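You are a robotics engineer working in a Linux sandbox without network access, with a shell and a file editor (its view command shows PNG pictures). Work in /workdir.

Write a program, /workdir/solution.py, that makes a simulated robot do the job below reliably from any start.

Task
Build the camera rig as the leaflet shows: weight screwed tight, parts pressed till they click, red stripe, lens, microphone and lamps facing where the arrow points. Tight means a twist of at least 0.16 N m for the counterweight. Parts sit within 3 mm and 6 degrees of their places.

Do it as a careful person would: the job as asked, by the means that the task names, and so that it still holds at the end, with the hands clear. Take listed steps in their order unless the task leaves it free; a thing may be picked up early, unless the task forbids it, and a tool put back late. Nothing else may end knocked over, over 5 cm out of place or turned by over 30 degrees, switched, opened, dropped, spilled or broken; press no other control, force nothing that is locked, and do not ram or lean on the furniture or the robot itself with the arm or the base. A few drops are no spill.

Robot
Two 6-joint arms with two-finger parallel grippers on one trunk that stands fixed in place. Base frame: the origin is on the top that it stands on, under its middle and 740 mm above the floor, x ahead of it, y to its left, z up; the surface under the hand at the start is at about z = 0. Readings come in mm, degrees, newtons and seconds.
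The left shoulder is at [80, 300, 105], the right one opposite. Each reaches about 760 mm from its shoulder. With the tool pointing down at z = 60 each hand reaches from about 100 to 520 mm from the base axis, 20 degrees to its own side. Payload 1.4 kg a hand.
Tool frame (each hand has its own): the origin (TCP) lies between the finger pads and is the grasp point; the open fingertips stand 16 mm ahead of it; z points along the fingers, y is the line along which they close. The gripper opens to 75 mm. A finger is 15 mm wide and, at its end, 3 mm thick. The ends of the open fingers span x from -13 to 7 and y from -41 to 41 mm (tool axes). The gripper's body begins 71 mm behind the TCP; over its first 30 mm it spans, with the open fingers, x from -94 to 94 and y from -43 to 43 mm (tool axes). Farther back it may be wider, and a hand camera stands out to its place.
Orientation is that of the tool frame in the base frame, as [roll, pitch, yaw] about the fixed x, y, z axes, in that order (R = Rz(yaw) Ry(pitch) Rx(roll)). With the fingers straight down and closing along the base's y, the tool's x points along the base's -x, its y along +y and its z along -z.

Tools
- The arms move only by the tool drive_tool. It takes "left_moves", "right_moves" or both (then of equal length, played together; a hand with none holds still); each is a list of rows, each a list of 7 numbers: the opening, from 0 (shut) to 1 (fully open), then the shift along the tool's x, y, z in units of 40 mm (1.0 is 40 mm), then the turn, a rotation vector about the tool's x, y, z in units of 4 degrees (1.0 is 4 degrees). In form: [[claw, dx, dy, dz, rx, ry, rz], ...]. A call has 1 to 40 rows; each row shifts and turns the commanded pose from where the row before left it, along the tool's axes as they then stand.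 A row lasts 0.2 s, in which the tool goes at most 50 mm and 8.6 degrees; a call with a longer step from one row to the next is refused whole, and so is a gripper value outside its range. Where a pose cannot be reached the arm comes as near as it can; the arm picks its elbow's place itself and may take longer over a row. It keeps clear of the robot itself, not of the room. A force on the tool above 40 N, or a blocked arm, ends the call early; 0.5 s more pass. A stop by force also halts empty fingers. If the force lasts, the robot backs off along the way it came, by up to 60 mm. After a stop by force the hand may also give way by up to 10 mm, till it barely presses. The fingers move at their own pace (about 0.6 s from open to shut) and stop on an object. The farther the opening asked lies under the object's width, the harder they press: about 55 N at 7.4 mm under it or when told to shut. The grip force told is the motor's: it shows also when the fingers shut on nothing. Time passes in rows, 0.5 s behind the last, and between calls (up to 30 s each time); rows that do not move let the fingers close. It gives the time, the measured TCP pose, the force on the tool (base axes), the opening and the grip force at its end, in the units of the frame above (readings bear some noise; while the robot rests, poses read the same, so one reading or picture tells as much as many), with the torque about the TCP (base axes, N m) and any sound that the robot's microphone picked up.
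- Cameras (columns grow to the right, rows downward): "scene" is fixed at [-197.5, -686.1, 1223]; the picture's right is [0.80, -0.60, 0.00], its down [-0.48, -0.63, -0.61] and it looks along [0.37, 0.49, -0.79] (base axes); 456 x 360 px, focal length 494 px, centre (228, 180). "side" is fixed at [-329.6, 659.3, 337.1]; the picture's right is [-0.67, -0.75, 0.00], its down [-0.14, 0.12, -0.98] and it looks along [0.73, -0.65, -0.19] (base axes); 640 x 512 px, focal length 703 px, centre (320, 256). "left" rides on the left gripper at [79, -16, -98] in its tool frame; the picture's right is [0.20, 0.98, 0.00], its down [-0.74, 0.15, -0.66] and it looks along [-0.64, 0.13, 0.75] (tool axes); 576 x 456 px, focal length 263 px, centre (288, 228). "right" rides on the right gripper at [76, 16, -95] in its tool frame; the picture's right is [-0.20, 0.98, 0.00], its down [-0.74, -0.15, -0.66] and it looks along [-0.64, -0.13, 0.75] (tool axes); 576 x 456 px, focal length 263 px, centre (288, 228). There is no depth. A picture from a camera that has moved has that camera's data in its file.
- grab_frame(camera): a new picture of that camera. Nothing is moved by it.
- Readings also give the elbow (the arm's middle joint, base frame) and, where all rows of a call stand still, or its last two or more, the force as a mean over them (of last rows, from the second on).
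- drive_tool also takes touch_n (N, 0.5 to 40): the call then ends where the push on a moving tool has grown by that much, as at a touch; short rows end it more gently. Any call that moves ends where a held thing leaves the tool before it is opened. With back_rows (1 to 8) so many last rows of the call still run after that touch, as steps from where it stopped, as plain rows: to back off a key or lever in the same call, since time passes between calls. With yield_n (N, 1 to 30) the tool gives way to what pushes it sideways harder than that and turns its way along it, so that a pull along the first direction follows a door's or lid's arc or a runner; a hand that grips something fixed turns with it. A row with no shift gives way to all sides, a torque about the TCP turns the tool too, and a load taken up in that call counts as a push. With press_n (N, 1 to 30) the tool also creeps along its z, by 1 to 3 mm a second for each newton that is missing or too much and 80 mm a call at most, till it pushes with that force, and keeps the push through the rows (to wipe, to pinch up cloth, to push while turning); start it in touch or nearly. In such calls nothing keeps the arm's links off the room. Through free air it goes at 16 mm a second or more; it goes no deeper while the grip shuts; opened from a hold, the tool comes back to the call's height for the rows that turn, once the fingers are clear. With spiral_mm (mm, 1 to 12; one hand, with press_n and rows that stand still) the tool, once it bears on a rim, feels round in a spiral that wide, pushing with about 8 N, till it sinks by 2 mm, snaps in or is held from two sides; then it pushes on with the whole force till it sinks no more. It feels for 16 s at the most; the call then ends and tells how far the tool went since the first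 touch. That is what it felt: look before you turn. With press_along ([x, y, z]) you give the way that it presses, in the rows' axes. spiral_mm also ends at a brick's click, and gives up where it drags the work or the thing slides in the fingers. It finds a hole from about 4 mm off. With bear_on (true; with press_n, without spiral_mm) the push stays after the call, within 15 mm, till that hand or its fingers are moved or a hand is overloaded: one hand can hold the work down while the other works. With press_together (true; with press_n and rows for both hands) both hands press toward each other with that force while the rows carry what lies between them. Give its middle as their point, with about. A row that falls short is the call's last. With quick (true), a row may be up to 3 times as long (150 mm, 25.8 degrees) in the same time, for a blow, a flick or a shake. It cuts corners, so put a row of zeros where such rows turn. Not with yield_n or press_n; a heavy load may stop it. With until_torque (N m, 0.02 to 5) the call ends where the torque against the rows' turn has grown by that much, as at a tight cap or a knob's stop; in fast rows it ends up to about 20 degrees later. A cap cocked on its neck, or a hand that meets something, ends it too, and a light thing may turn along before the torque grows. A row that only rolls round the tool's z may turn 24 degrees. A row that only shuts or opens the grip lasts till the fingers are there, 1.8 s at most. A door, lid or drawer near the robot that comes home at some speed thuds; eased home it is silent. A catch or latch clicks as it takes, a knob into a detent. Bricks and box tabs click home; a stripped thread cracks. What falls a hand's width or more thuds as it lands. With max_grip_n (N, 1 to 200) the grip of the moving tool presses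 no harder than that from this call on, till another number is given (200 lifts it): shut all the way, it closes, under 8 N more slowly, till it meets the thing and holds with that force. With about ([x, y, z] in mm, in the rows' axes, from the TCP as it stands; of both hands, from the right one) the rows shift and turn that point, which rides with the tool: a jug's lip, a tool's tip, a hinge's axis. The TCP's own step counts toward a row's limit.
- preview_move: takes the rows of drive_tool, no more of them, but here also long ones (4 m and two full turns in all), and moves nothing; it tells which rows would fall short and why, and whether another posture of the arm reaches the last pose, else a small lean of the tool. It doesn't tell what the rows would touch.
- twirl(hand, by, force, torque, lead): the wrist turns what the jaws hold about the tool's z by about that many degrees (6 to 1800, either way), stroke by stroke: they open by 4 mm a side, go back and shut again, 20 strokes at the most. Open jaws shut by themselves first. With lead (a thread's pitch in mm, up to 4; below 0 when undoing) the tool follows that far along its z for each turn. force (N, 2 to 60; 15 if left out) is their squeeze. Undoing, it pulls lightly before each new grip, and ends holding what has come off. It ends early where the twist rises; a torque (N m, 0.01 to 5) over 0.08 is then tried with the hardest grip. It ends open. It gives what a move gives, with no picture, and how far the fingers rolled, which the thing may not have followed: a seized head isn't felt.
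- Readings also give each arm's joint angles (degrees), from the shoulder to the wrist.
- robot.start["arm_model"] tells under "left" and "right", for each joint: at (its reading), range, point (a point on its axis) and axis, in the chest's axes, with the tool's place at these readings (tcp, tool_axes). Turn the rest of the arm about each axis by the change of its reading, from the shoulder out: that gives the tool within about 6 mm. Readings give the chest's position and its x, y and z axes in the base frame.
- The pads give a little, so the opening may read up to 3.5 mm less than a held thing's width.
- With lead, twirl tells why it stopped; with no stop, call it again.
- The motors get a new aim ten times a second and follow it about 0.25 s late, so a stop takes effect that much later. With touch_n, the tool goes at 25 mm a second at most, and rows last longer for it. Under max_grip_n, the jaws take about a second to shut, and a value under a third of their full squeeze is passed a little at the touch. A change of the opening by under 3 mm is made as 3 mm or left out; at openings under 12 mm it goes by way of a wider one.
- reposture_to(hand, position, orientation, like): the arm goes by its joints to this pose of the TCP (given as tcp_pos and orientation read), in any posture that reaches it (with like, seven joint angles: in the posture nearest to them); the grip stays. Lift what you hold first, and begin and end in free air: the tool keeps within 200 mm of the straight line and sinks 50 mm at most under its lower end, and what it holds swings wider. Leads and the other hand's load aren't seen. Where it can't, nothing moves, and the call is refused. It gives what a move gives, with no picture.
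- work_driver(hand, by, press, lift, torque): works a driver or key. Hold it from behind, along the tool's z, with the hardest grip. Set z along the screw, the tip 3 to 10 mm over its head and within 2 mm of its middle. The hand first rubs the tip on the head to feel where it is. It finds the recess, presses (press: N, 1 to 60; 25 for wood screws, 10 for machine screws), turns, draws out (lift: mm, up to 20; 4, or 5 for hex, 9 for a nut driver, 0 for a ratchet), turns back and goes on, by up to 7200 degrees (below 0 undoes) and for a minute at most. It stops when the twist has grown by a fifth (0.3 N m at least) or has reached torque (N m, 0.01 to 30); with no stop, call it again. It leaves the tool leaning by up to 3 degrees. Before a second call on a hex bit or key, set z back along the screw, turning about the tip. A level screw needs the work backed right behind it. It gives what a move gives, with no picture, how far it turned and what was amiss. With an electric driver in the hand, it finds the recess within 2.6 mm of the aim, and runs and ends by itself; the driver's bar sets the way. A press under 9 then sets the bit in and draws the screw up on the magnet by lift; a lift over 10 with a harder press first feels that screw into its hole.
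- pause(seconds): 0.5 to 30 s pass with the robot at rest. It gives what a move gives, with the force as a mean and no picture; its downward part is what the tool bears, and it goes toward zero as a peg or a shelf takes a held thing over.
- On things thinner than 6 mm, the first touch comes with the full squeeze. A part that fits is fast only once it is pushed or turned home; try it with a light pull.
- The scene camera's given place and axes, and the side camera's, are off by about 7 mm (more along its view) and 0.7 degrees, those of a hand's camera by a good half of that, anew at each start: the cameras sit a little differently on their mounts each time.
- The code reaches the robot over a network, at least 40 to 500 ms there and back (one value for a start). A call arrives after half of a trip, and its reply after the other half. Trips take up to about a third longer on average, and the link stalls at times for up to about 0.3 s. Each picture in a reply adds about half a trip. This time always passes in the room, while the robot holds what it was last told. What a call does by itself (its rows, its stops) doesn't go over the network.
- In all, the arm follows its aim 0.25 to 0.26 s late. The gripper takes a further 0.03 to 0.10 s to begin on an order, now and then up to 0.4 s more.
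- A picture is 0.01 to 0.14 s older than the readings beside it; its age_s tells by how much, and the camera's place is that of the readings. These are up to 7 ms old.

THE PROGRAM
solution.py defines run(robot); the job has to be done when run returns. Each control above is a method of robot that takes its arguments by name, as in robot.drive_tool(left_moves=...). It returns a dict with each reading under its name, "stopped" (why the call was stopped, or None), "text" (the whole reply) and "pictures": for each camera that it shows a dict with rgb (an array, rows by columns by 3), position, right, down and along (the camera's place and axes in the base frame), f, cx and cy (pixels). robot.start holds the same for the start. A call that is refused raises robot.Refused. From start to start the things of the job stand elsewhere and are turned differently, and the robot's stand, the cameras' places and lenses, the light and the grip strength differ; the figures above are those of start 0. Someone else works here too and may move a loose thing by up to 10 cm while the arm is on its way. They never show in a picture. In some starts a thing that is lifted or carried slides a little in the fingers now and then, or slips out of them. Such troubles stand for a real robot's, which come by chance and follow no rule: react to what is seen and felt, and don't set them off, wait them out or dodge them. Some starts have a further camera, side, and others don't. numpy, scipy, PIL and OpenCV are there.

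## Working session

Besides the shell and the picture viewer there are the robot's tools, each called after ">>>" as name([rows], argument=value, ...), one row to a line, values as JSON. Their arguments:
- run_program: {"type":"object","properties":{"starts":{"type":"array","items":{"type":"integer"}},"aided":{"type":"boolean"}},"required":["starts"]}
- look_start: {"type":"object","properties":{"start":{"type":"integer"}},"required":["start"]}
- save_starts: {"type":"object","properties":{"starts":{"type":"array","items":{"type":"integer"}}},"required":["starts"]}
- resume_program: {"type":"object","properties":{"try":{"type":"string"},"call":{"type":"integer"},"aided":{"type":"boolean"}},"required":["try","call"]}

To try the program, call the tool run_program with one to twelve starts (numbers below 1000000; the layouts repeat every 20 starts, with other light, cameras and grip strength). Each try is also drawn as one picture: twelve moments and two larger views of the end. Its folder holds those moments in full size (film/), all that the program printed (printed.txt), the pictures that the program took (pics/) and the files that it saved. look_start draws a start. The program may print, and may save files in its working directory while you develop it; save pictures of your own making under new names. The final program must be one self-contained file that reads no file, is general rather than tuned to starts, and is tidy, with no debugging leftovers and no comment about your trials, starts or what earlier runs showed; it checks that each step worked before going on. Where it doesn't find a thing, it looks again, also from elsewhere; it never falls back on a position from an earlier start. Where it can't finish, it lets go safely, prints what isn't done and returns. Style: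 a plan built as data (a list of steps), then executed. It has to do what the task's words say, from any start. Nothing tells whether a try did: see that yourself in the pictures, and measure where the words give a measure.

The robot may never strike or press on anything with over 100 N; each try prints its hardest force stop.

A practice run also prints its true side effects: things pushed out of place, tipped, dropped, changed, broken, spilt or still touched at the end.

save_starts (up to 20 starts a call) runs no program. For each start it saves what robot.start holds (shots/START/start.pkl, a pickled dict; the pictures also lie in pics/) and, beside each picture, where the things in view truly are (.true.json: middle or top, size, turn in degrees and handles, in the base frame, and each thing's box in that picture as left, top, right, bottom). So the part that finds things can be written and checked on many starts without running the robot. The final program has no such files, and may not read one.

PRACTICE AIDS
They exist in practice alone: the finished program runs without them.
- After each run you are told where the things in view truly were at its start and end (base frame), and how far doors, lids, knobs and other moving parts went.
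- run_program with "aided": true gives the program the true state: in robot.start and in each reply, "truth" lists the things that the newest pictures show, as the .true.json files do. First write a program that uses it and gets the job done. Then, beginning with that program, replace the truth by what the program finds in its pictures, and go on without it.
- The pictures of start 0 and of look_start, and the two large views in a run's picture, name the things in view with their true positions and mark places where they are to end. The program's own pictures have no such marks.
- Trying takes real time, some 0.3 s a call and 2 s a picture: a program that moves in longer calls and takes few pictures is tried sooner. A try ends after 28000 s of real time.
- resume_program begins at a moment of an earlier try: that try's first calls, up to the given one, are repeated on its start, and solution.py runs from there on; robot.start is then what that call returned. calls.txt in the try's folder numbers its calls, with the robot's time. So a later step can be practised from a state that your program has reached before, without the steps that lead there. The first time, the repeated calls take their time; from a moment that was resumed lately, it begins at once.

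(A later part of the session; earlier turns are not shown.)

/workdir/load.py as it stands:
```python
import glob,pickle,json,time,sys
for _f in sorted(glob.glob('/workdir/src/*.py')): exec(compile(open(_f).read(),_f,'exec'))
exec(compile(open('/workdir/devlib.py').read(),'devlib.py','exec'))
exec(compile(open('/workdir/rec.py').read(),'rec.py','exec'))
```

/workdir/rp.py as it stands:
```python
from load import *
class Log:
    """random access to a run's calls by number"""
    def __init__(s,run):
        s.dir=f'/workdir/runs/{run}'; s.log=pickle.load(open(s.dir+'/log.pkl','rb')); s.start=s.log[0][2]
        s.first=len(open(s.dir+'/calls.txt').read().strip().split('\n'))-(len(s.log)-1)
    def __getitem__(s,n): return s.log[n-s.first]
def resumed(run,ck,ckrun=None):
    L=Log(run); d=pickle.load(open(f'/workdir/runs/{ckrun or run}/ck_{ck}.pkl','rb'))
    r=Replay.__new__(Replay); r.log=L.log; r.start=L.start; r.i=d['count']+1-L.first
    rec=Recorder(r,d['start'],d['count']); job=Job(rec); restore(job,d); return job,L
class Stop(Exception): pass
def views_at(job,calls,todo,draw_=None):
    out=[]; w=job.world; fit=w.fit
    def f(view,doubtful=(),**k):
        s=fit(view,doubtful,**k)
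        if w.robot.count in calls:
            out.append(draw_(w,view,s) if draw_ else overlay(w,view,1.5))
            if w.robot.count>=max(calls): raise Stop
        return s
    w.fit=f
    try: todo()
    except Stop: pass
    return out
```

```bash
cd /workdir && cat > t33.py <<'EOF'
from rp import *
for run in sys.argv[1:]:
    L=Log(run); tot=0; last=None; out=[]
    for n in range(1,len(L.log)):
        name,k,r=L.log[n]
        if 'until_torque' in k:
            h='left' if 'left_moves' in k else 'right'
            p=next(L.log[m][2] for m in range(n-1,0,-1) if L.log[m][0]!='grab_frame')
            q0,q1=p[h+'_joint angles'],r[h+'_joint angles']; a=q1[-1]-q0[-1]-(q1[0]-q0[0]); tot+=abs(a)
            tr={t['name']:t for t in r['truth']}; w=tr.get('counterweight'); f=tr.get('rig foot')
            print(n+L.first,h[0],'rows',len(k[h+'_moves']),'turn %.0f tot %.0f dt %.1f'%(a,tot,r['clock']-p['clock']),r[h+'_moment'],'w',w and (w['centre'],w['yaw']),'f',f and f['yaw'],(r['stopped'] or '')[:90])
EOF
python3 t33.py 015_start1 015_start2; grep TEST runs/015_start2/trace.txt | tail -9
```

```text
117 l rows 39 turn -6 tot 6 dt 1.4 [0.08, -0.18, -0.08] w ([380.0, 30.0, 49.0], 46.0) f -90.0 stopped in row 3 (left hand): the torque grew by the amount asked; the commanded pose is n
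125 l rows 39 turn -207 tot 213 dt 12.1 [0.26, 0.31, -0.04] w ([380.0, 30.0, 48.0], -168.0) f -90.0 stopped in row 38 (left hand): the torque grew by the amount asked; the commanded pose is 
133 l rows 39 turn -226 tot 440 dt 8.5 [-0.6, -0.48, 0.05] w ([380.0, 30.0, 47.0], -40.0) f -90.0 
141 l rows 39 turn -227 tot 666 dt 9.3 [-0.23, -0.07, 0.08] w ([380.0, 30.0, 46.0], 86.0) f -90.0 
149 l rows 39 turn -227 tot 893 dt 8.9 [-0.01, 0.23, 0.05] w ([380.0, 30.0, 45.0], -146.0) f -90.0 
157 l rows 39 turn -227 tot 1120 dt 8.6 [-0.35, -0.42, 0.09] w ([380.0, 30.0, 44.0], -17.0) f -90.0 
166 l rows 39 turn -227 tot 1347 dt 8.9 [-0.39, -0.3, 0.07] w ([380.0, 30.0, 43.0], 110.0) f -90.0 
175 l rows 39 turn -1 tot 1347 dt 1.1 [-0.15, -0.33, -0.07] w ([380.0, 30.0, 43.0], 104.0) f -90.0 stopped in row 2 (left hand): the torque grew by the amount asked; the commanded pose is n
183 l rows 39 turn -224 tot 1572 dt 9.1 [0.02, -0.1, 0.48] w ([378.0, 21.0, 43.0], 38.0) f -102.0 
154 r rows 38 turn 0 tot 0 dt 1.1 [0.2, -0.01, -0.07] w ([384.0, -53.0, 49.0], -155.0) f -89.0 stopped in row 3 (right hand): the torque grew by the amount asked; the commanded pose is 
162 r rows 38 turn 15 tot 16 dt 2.1 [0.34, -0.34, 0.05] w ([384.0, -53.0, 49.0], -176.0) f -89.0 stopped in row 5 (right hand): the torque grew by the amount asked; the commanded pose is 
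170 r rows 38 turn 12 tot 27 dt 1.7 [0.06, 0.12, -0.05] w ([384.0, -53.0, 49.0], 167.0) f -89.0 stopped in row 4 (right hand): the torque grew by the amount asked; the commanded pose is 
178 r rows 38 turn 222 tot 249 dt 9.5 [-0.18, 0.13, 0.1] w ([384.0, -54.0, 48.0], -61.0) f -89.0 
187 r rows 38 turn 221 tot 470 dt 8.2 [0.21, -0.31, 0.06] w ([384.0, -53.0, 47.0], 70.0) f -89.0 
196 r rows 38 turn 222 tot 693 dt 8.6 [-0.45, 0.33, 0.11] w ([384.0, -54.0, 46.0], -158.0) f -89.0 
204 r rows 38 turn 29 tot 722 dt 2.2 [0.16, -0.23, 0.01] w ([384.0, -53.0, 46.0], 168.0) f -89.0 stopped in row 7 (right hand): the torque grew by the amount asked; the commanded pose is 
212 r rows 38 turn 220 tot 942 dt 8.2 [-0.03, -0.26, 0.06] w ([384.0, -53.0, 45.0], -59.0) f -89.0 
221 r rows 38 turn 1 tot 942 dt 1.1 [0.07, 0.13, -0.07] w ([384.0, -53.0, 45.0], -67.0) f -89.0 stopped in row 3 (right hand): the torque grew by the amount asked; the commanded pose is 
229 r rows 38 turn 223 tot 1165 dt 11.5 [0.29, -0.09, 0.08] w ([384.0, -53.0, 44.0], 64.0) f -89.0 
238 r rows 38 turn 218 tot 1383 dt 8.7 [-0.64, 0.68, 0.81] w ([384.0, -53.0, 43.0], -155.0) f -89.0 
   TEST 1.1 [-0.1, -0.07, 0.07] 57.6
   TEST 1.4 [-0.07, -0.16, 0.07] 56.6
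   TEST 1.7 [-0.05, -0.14, 0.03] 56.8
   TEST 1.5 [-0.08, -0.13, 0.03] 56.3
   TEST 0.9 [0.31, -0.49, 0.06] 56.3
   TEST 2.2 [-0.33, 0.47, 0.02] 56.3
   TEST 0.7 [0.33, -0.55, 0.02] 56.5
   TEST 1.2 [0.24, -0.56, 0.06] 56.4
   TEST 1.79 [-0.42, 0.57, 0.8] 57.2
```

```bash
cd /workdir; wc -l src/*.py; cat build.sh; cat src/a_geometry.py src/b_shapes.py src/c_parts.py
```

```text
   133 src/a_geometry.py
   170 src/b_shapes.py
   131 src/c_parts.py
   190 src/d_vision.py
   217 src/e_arm.py
   220 src/f_world.py
   266 src/g_search.py
   155 src/h_planning.py
   134 src/i_motion.py
   196 src/j_eyes.py
   170 src/k_legs.py
   439 src/l_job.py
  2421 total
cat src/*.py devlib.py rec.py $@ > solution.py
import copy
import itertools

import cv2
import numpy as np
from scipy import ndimage
from scipy.spatial.transform import Rotation

# ---------------------------------------------------------------- geometry

EX, EY, EZ = np.eye(3)


def unit(v):
    v = np.asarray(v, float)
    return v / np.maximum(np.linalg.norm(v, axis=-1, keepdims=True), 1e-12)


def norm(v):
    return float(np.linalg.norm(v))


def cross(a, b):
    a, b = np.asarray(a), np.asarray(b)
    return np.stack([a[..., 1] * b[..., 2] - a[..., 2] * b[..., 1],
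                     a[..., 2] * b[..., 0] - a[..., 0] * b[..., 2],
                     a[..., 0] * b[..., 1] - a[..., 1] * b[..., 0]], -1)


def exp_rot(w):
    """Rotation matrix of a rotation vector (radians)."""
    return cv2.Rodrigues(np.asarray(w, float))[0]


def log_rot(R):
    """Rotation vector (radians) of a rotation matrix."""
    return Rotation.from_matrix(R).as_rotvec()


def rot(axis, degrees):
    return exp_rot(unit(axis) * np.radians(degrees))


def angle_between(a, b):
    return float(np.degrees(np.arccos(np.clip(unit(a) @ unit(b), -1, 1))))


def turn_between(a, b):
    """The least rotation that takes direction a to direction b."""
    axis = cross(unit(a), unit(b))
    return rot(axis, angle_between(a, b)) if norm(axis) > 1e-9 else np.eye(3)


def pose(p=(0, 0, 0), R=None):
    T = np.eye(4)
    T[:3, 3] = p
    if R is not None:
        T[:3, :3] = R
    return T


def inv(T):
    return pose(-T[:3, :3].T @ T[:3, 3], T[:3, :3].T)


def apply(T, points):
    return np.asarray(points, float) @ T[:3, :3].T + T[:3, 3]


def shifted(T, by):
    return pose(T[:3, 3] + by, T[:3, :3])


def turned(T, R, about):
    """The pose T after the rotation R about a point, both in the outer frame."""
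    return pose(about + R @ (T[:3, 3] - about), R @ T[:3, :3])


def nudged(T, step):
    """The pose T after a small shift and turn (6 numbers) in its own axes."""
    return T @ pose(step[:3], exp_rot(step[3:]))


def difference(A, B):
    """The step that nudges pose A to pose B."""
    D = inv(A) @ B
    return np.r_[D[:3, 3], log_rot(D[:3, :3])]


def gap(A, B):
    """Distance (mm) and angle (degrees) between two poses."""
    d = difference(A, B)
    return norm(d[:3]), float(np.degrees(norm(d[3:])))


def between(A, B, share):
    return nudged(A, difference(A, B) * share)


def adjoint(T):
    """Maps a step in the axes of T to the same step in the outer frame."""
    R, (x, y, z) = T[:3, :3], T[:3, 3]
    A = np.zeros((6, 6))
    A[:3, :3] = A[3:, 3:] = R
    A[:3, 3:] = np.array([[0, -z, y], [z, 0, -x], [-y, x, 0]]) @ R
    return A


def spread(mm, degrees):
    """Six standard deviations of a pose, from those of its place and of its turn."""
    return np.r_[np.broadcast_to(mm, 3), np.radians(np.broadcast_to(degrees, 3))]


def freedom(T, frame, deviations):
    """The covariance of a step of the pose T, from deviations along and about the axes of another frame."""
    A = adjoint(inv(T) @ frame)
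    return A @ np.diag(np.square(deviations)) @ A.T


def carried(T, balls):
    """Balls (x, y, z, radius) as they lie at each of the poses T."""
    moved = np.empty(T.shape[:-2] + balls.shape, np.float32)
    moved[..., :3] = balls[:, :3] @ np.swapaxes(T[..., :3, :3], -1, -2) + T[..., None, :3, 3]
    moved[..., 3] = balls[:, 3]
    return moved


def apart(first, second):
    """The least gap between two sets of balls, or between each pair of many."""
    a, b = np.float32(first), np.float32(second)
    squares = ((a[..., :3] ** 2).sum(-1)[..., None] + (b[..., :3] ** 2).sum(-1)[..., None, :]
               - 2 * a[..., :3] @ np.swapaxes(b[..., :3], -1, -2))
    return (np.sqrt(np.maximum(squares, 0)) - a[..., 3:] - b[..., None, :, 3]).min((-1, -2))


# ---------------------------------------------------------------- shapes

COLOURS = {
    'other': (170, 145, 110), 'white': (205, 200, 192), 'black': (45, 45, 45),
    'steel': (165, 162, 158), 'blue': (25, 60, 115), 'red': (175, 40, 32),
    'orange': (180, 112, 48), 'brown': (125, 85, 48), 'foam': (88, 88, 88),
    'panel': (150, 140, 118), 'mirror': (55, 55, 55), 'hand': (45, 45, 45),
    'plastic': (170, 168, 168), 'cloth': (100, 80, 80), 'print': (205, 200, 192),
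}
STUFF = {name: i for i, name in enumerate(COLOURS)}
PALETTE = np.array(list(COLOURS.values()), np.float32)
TELLING = [STUFF[name] for name in ('black', 'white', 'blue', 'foam', 'orange', 'print', 'cloth')]
DIRECTIONS = np.array([(np.sqrt(1 - z * z) * np.cos(2.4 * k), np.sqrt(1 - z * z) * np.sin(2.4 * k), z)
                       for k, z in enumerate(np.linspace(-0.997, 0.997, 300))])


class Solid:
    """A convex solid through rings of corners, swollen by a rounding radius."""

    def __init__(self, rings, stuff, rounding=0.0):
        self.corners = np.concatenate(rings).astype(float)
        self.stuff, self.rounding = STUFF[stuff], rounding
        n, m = len(rings[0]), len(rings)
        faces = [list(range(n)), list(range((m - 1) * n, m * n))]
        faces += [[k * n + i, k * n + (i + 1) % n, (k + 1) * n + (i + 1) % n, (k + 1) * n + i]
                  for k in range(m - 1) for i in range(n)]
        middle, planes, sides = self.corners.mean(0), [], {}
        for f, face in enumerate(faces):
            ring = self.corners[face]
            normal = unit(cross(ring, np.roll(ring, -1, 0)).sum(0))
            normal *= np.sign(normal @ (ring.mean(0) - middle))
            planes.append([*normal, (ring @ normal).max() + rounding])
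            for a, b in zip(face, np.roll(face, -1)):
                sides.setdefault((min(a, b), max(a, b)), []).append(f)
        self.faces, self.planes = faces, np.array(planes)
        self.edges = np.array([[*ends, *pair] for ends, pair in sides.items()])

    def moved(self, T):
        solid, normals = copy.copy(self), self.planes[:, :3] @ T[:3, :3].T
        solid.corners, solid.planes = apply(T, self.corners), np.c_[normals, self.planes[:, 3] + normals @ T[:3, 3]]
        return solid

    def swollen(self, face, normal):
        """The corners of a face, moved out to the rounded surface."""
        ring = self.corners[face]
        return ring + self.rounding * (normal + 0.7 * np.sign(np.round(ring - ring.mean(0), 6)))


def box(x, y, z, stuff, rounding=0.0):
    """A box between the given limits; a single number is a width about zero."""
    (x0, x1), (y0, y1), (z0, z1) = [
        np.add((-s / 2, s / 2) if np.isscalar(s) else s, (rounding, -rounding)) for s in (x, y, z)]
    return Solid([[(x0, y0, h), (x1, y0, h), (x1, y1, h), (x0, y1, h)] for h in (z0, z1)],
                 stuff, rounding)


def lathe(profile, stuff, at=(0, 0), axis='z', sides=24):
    """A round solid about z or y from (place along the axis, radius) pairs."""
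    t = np.arange(sides) * 2 * np.pi / sides
    grow = 1 / np.cos(np.pi / sides) ** 0.67
    rings = [np.c_[at[0] + grow * r * np.cos(t), at[1] + grow * r * np.sin(t), np.full(sides, s)]
             for s, r in profile]
    return Solid([r[:, [0, 2, 1]] if axis == 'y' else r for r in rings], stuff)


def peg(x, y, z, width, depth, chamfer=1.5):
    """A steel peg between two heights: its sides mirror the dark ground, its cap is bright."""
    rings = [[(x + sx * (width / 2 - c), y + sy * (depth / 2 - c), z[1] - chamfer + c)
              for sx, sy in ((-1, -1), (1, -1), (1, 1), (-1, 1))] for c in (0, chamfer)]
    return [box((x - width / 2, x + width / 2), (y - depth / 2, y + depth / 2),
                (z[0], z[1] - chamfer), 'mirror'), Solid(rings, 'steel')]


class Shape:
    """A rigid set of solids, with sample points along their edges."""

    def __init__(self, solids, spacing=3.0):
        self.solids = solids
        self.planes = np.concatenate([s.planes for s in solids])
        self.first = np.cumsum([0] + [len(s.planes) for s in solids[:-1]])
        self.stuff = np.array([s.stuff for s in solids])
        self.corners = np.concatenate([s.corners for s in solids])
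        self.lows = np.array([s.corners.min(0) - s.rounding for s in solids])
        self.highs = np.array([s.corners.max(0) + s.rounding for s in solids])
        self.low, self.high = self.lows.min(0), self.highs.max(0)
        self.middle, self.radius = (self.low + self.high) / 2, norm(self.high - self.low) / 2
        rows, offset = [], 0
        for k, s in enumerate(solids):
            for a, b, f, g in s.edges:
                length = norm(s.corners[b] - s.corners[a])
                if length > 0.8:
                    count = max(1, int(length / spacing))
                    rows += [(a + offset, b + offset, (i + 0.5) / count, self.first[k] + f,
                              self.first[k] + g, k, s.rounding, length / count) for i in range(count)]
            offset += len(s.corners)
        rows = np.array(rows)
        self.ends, self.share = rows[:, :2].astype(int), rows[:, 2:3]
        a, b = self.corners[self.ends.T]
        self.points, self.tangents = a + (b - a) * self.share, unit(b - a)
        self.left, self.right = self.planes[rows[:, 3:5].astype(int).T, :3]
        self.owner, self.rounding, self.length = rows[:, 5].astype(int), rows[:, 6], rows[:, 7]
        self.sharp = (self.left * self.right).sum(1) < 0.5
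        self.rims = self.points + self.rounding[:, None] * unit(self.left + self.right)

    def entries(self, origin, rays):
        """How far along each ray it enters each solid (inf where it misses)."""
        slope = rays.astype(np.float32) @ self.planes[:, :3].T.astype(np.float32)
        slope[slope == 0] = 1e-9
        t = (self.planes[:, 3] - self.planes[:, :3] @ origin).astype(np.float32) / slope
        enter = np.maximum.reduceat(np.where(slope < 0, t, -np.inf), self.first, 1)
        leave = np.minimum.reduceat(np.where(slope > 0, t, np.inf), self.first, 1)
        return np.where((enter < leave) & (enter > 0), enter, np.inf)

    def clearance(self, points):
        """A lower bound of each point's distance from the shape (negative inside)."""
        height = points @ self.planes[:, :3].T - self.planes[:, 3]
        beyond = np.maximum(self.lows - points[:, None], points[:, None] - self.highs).max(2)
        return np.maximum(np.maximum.reduceat(height, self.first, 1), beyond).min(1)


class Skin:
    """Even sample points on a shape's surface, with the area each shows to each direction.

    For each direction there is also a halo of points just outside the silhouette."""

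    def __init__(self, shape, count=160):
        chance = np.random.default_rng(0)
        points, normals, stuff = [], [], []
        density = 15 * count / shape.radius ** 2 / 6
        for solid in shape.solids:
            for plane, face in zip(solid.planes, solid.faces):
                ring = solid.swollen(face, plane[:3])
                for a, b in zip(ring[1:], ring[2:]):
                    many = chance.poisson(density * norm(cross(a - ring[0], b - ring[0])) / 2)
                    points += list(chance.dirichlet((1, 1, 1), many) @ np.array([ring[0], a, b]))
                    normals += [plane[:3]] * many
                    stuff += [solid.stuff] * many
        points, normals, stuff = np.array(points), np.array(normals), np.array(stuff)
        outer = shape.clearance(points + 0.1 * normals) > 0
        points, normals, stuff = points[outer], normals[outer], stuff[outer]
        features = np.c_[points, 0.2 * shape.radius * normals, 0.3 * shape.radius * stuff]
        features[stuff == STUFF['red'], :3] *= 2.5
        chosen, distance, nearest = [0], np.full(len(points), np.inf), np.zeros(len(points), int)
        for k in range(count):
            new = np.linalg.norm(features - features[chosen[-1]], axis=1)
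            nearest[new < distance], distance = k, np.minimum(new, distance)
            chosen.append(distance.argmax())
        chosen, area = chosen[:-1], np.bincount(nearest, minlength=count) / density
        self.points = np.array([points[nearest == k].mean(0) for k in range(count)])
        self.normals, self.stuff = normals[chosen], stuff[chosen]
        self.areas = np.zeros((len(DIRECTIONS), count), np.float32)
        for row, direction in zip(self.areas, DIRECTIONS):
            eye = shape.middle + 1e4 * direction
            open_to_view = shape.entries(eye, points[chosen] - eye).min(1) > 1 - 1e-4
            row[:] = area * np.maximum(self.normals @ direction, 0) * open_to_view
        self.halos = np.array([halo(shape, direction) for direction in DIRECTIONS], np.float32)
        self.main = np.bincount(self.stuff, self.areas.sum(0) * np.isin(self.stuff, TELLING)).argmax()


def halo(shape, direction, count=48):
    rim = np.flatnonzero((shape.left @ direction > 0) != (shape.right @ direction > 0))
    across = cross(shape.tangents[rim], direction)
    length = np.linalg.norm(across, axis=1) * shape.length[rim]
    across = unit(across * (across * (shape.left + shape.right)[rim]).sum(1)[:, None])
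    offset = np.array([2, 4, 7])[np.arange(len(rim)) % 3] * np.sqrt(shape.radius / 50) + shape.rounding[rim]
    points, eye = shape.points[rim] + offset[:, None] * across, shape.middle + 1e4 * direction
    total = np.cumsum(length * np.isinf(shape.entries(eye, points - eye)).all(1))
    return points[np.searchsorted(total, (np.arange(count) + 0.5) / count * total[-1])]


# ---------------------------------------------------------------- the things on the table

BOARD_TOP = 10.0
SLOTS = ((0, -25, 4), (0, 25, 4))


class Grip:
    """A way to pinch a part: the pads' middle, the axis they close along and the width there.

    shallow lists how far the pads may stay back. step is the angle between the tilts that are tried."""

    def __init__(self, point, axis, width, cost=0.0, shallow=(0, 4, 8), step=15):
        self.point, self.axis, self.width = np.array(point, float), axis, width
        self.cost, self.shallow, self.step = cost, shallow, step

    def opening(self, room):
        """How far to open the fingers, given the room that the narrowest opening would leave outside them."""
        return min(self.width + np.clip(room + 4, 8, 24), FULL_OPENING)

    def poses(self):
        """Tool poses in the part's frame, all round the closing axis, each with its cost."""
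        for tilt, flip, back in itertools.product(np.arange(-180, 180, self.step), (1, -1), self.shallow):
            z, y = rot(self.axis, tilt) @ -EZ, flip * self.axis
            yield (pose(self.point - back * z, np.c_[cross(y, z), y, z]),
                   self.cost + 0.08 * back + 0.5 * (min(abs(tilt), 90) / 60) ** 2)


class Part:
    """A kind of thing, in its own frame: x is its width, -y its front, z = 0 its underside."""

    def __init__(self, solids, grips=(), turns=1, guards=None):
        """turns is its symmetry about z. guards stand for a roughly known thing when keeping clear of it."""
        self.shape = Shape(solids)
        self.symmetries = np.array([pose(R=rot(EZ, 360 * k / turns)) for k in range(turns)])
        self.exact = guards is None
        self.boxes = guards or [(pose(), s.corners.min(0), s.corners.max(0), s.rounding) for s in solids]
        self.skin = Skin(self.shape)
        points = np.r_[self.skin.points, self.shape.rims[::8], self.shape.corners[::1 + len(self.shape.corners) // 60]]
        self.balls = np.pad(np.maximum(points, (-np.inf, -np.inf, 0)), ((0, 0), (0, 1)))
        grasps = [(grip, T, cost) for grip in grips for T, cost in grip.poses() if self.admits(grip, T, -T[:3, 2])]
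        self.rises = np.array([self.admits(grip, T, EZ) for grip, T, _ in grasps])
        self.grips = [grip for grip, _, _ in grasps]
        self.grasps = np.array([T for _, T, _ in grasps])
        self.costs = np.array([cost for _, _, cost in grasps])

    def admits(self, grip, T, way):
        """Whether the hand can come to this grasp from a direction and shut without meeting the part elsewhere."""
        for opening, back in ((grip.width + 5, 0), *((grip.opening(room), back) for room in (0, 20) for back in (15, 35))):
            balls = carried(shifted(T, back * way), hand_balls(opening))
            if (self.shape.clearance(balls[:, :3]) - balls[:, 3]).min() < 1.5:
                return False
        return True

    def stray(self, A, B):
        """How far any point of the part lies apart at two poses, leaving its symmetry aside."""
        points = carried(B @ self.symmetries, self.balls)[..., :3]
        return np.linalg.norm(points - apply(A, self.balls[:, :3]), axis=2).max(1).min()

    def with_grasp(self, hold, grip):
        """This part with one more grasp, listed last."""
        part = copy.copy(self)
        part.grips, part.grasps = self.grips + [grip], np.r_[self.grasps, [hold]]
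        part.rises, part.costs = np.r_[self.rises, self.admits(grip, hold, EZ)], np.r_[self.costs, 0]
        return part

    def room_beside(self, hold, grip):
        """For each grasp, the gap between that hand and another one that has the part at a pose."""
        other, room = carried(hold, hand_balls(grip.opening(6))), np.full(len(self.grasps), -1.0)
        for own in dict.fromkeys(self.grips):
            index = np.flatnonzero([own is each for each in self.grips] & (self.grasps[:, :3, 2] @ hold[:3, 2] < 0.3))
            room[index] = apart(carried(self.grasps[index], hand_balls(own.opening(6))), other)
        return np.minimum(room, 15)


def tub(length):
    walls = [box(length - 16, sorted((side * 76, side * 82)), (0, 62), 'plastic') for side in (-1, 1)]
    walls += [box(sorted((side * (length / 2 - 7), side * (length / 2 - 1))), 150, (0, 62), 'plastic') for side in (-1, 1)]
    guards = [(pose(), (-x, -y, 0), (x, y, z), 5) for x, y, z in
              ((length / 2, 70, 68), (length / 2 - 13, 83, 68), (length / 2 - 45, 60, 118))]
    return Part([*walls, box(length - 30, 140, (0, 42), 'cloth')], turns=2, guards=guards)


def leaflet():
    face = Solid([[(x, 0, 0), (x, 150, 265), (x, 153, 263), (x, 4, 0)] for x in (-210, 210)], 'print')
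    return Part([face], guards=[(pose(R=rot(EX, -29.5)), (-210, 0, 0), (210, 60, 305), 8)])


def make_parts():
    arrow = [[(0, -76.6, z), (16.3, -55.5, z), (-16.3, -55.5, z)] for z in (16.8, 17.2)]
    channels = [box(sorted((side * x0, side * x1)), (-12.3, y), (40.3, 87.8), 'black')
                for side in (-1, 1) for x0, x1, y in ((31.8, 35, -3.8), (27, 31.8, -9.5))]
    stand = [box(80, 84, (0, 4), 'brown'), box(80, (-42, -27.3), (4, 16), 'brown'),
             box(80, (27.3, 42), (4, 16), 'brown'), box(80, 45.4, (4, 16), 'brown')]
    return {
        'board': Part([box(799, 299, (0, BOARD_TOP), 'white', 2)], turns=2),
        'foot': Part([box(149.6, 179.6, (-1, 17), 'black', 3.6), *peg(0, -15, (17, 35.3), 14, 14),
                      lathe([(17, 4.3), (30, 4.3), (31, 3.3)], 'steel', (0, 62), sides=12), Solid(arrow, 'red')]),
        'weight': Part([lathe([(0, 23), (1, 24), (30, 24), (32, 22)], 'steel'),
                        lathe([(8.2, 24.2), (24, 24.2)], 'black')],
                       [Grip((0, 0, 20), EY, 48, shallow=(0, 6))], turns=24),
        'column': Part([box(25.6, 25.6, (0, 99.4), 'blue', 0.8), *peg(0, 0, (99.4, 109.7), 16, 16)],
                       [Grip((0, 0, 78), EY, 26, shallow=(0, 7))], turns=4),
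        'rail': Part([box(280, 30, (-0.3, 16.1), 'black', 2.4), *peg(0, 0, (16.1, 24.5), 21.5, 15.8),
                      *peg(115, 0, (16.1, 27.8), 12, 12), *peg(-115, 0, (16.1, 27.8), 12, 12),
                      box(278.6, (-15.2, -14.8), (5.8, 10.2), 'red')],
                     [Grip((0, 0, 17), EY, 30, shallow=(1.5, 4, 7))]),
        'camera': Part([box(100, (-20.3, 19.5), (0, 65.4), 'black', 4.5), *peg(0, -0.4, (65.4, 73.5), 12, 12),
                        lathe([(65.4, 7.8), (70.2, 7.8)], 'mirror', (35.4, 1.6), sides=16),
                        lathe([(70.2, 7.8), (71.2, 6.8)], 'steel', (35.4, 1.6), sides=16),
                        lathe([(65.4, 3.9), (68.4, 3.9)], 'red', (-36, -4.5), sides=12),
                        lathe([(-20.3, 24.7), (-58, 24.7)], 'black', (8.2, 34.4), 'y'),
                        lathe([(-54, 25), (-51.4, 25)], 'red', (8.2, 34.4), 'y')],
                       [Grip((-33, 0, 50), EY, 40, shallow=(0, 8)), Grip((8.2, -38, 38), EX, 50, 0.5, shallow=(0,))]),
        'microphone': Part([box(21.4, 29, (0, 19), 'red', 1),
                            lathe([(-44.3, 10.7), (-37.4, 14.8), (-3.3, 14.8)], 'foam', (0, 29.8), 'y', 16),
                            lathe([(-3.3, 10.4), (31.4, 10.4)], 'black', (0, 29.8), 'y', 16)],
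                           [Grip((0, -12, 30), EX, 30, shallow=(0, 6)), Grip((0, 10, 26), EX, 21, shallow=(0, 6))]),
        'lamp': Part([box(27.5, 27.5, (0, 40.3), 'black', 1.5), box(69.8, (-3.8, 11.9), (40.3, 96), 'black', 1.8),
                      box(58.6, (-4.2, -3.8), (44.3, 91.8), 'panel'), *channels,
                      box(70, (-12.3, -3.8), (40.3, 43.8), 'black')],
                     [Grip((0, 4, 84), EY, 16, shallow=(0, 6)), Grip((0, 0, 20), EX, 27.5, 0.3, shallow=(0, 6)),
                      Grip((0, 0, 20), EY, 27.5, 0.3, shallow=(0, 6)), Grip((0, 2, 72), EX, 70, 1.5, shallow=(0, 8))]),
        'filter': Part([box(62, 4, (0, 54.4), 'orange'), box(23.4, 4, (54.4, 69.8), 'orange')],
                       [Grip((0, 0, 67), EY, 4, shallow=(0, 4), step=7.5), Grip((0, 0, 68), EX, 23.4, shallow=(4, 8), step=7.5),
                        Grip((24, 0, 40), EY, 4, shallow=(0,), step=7.5), Grip((0, 0, 6), EY, 4, shallow=(0,)),
                        Grip((0, 0, 42), EX, 62, 0.5, shallow=(4,), step=7.5)], turns=2),
        'stand': Part(stand, turns=2),
        'leaflet': leaflet(), 'long tub': tub(280), 'short tub': tub(220),
    }
```

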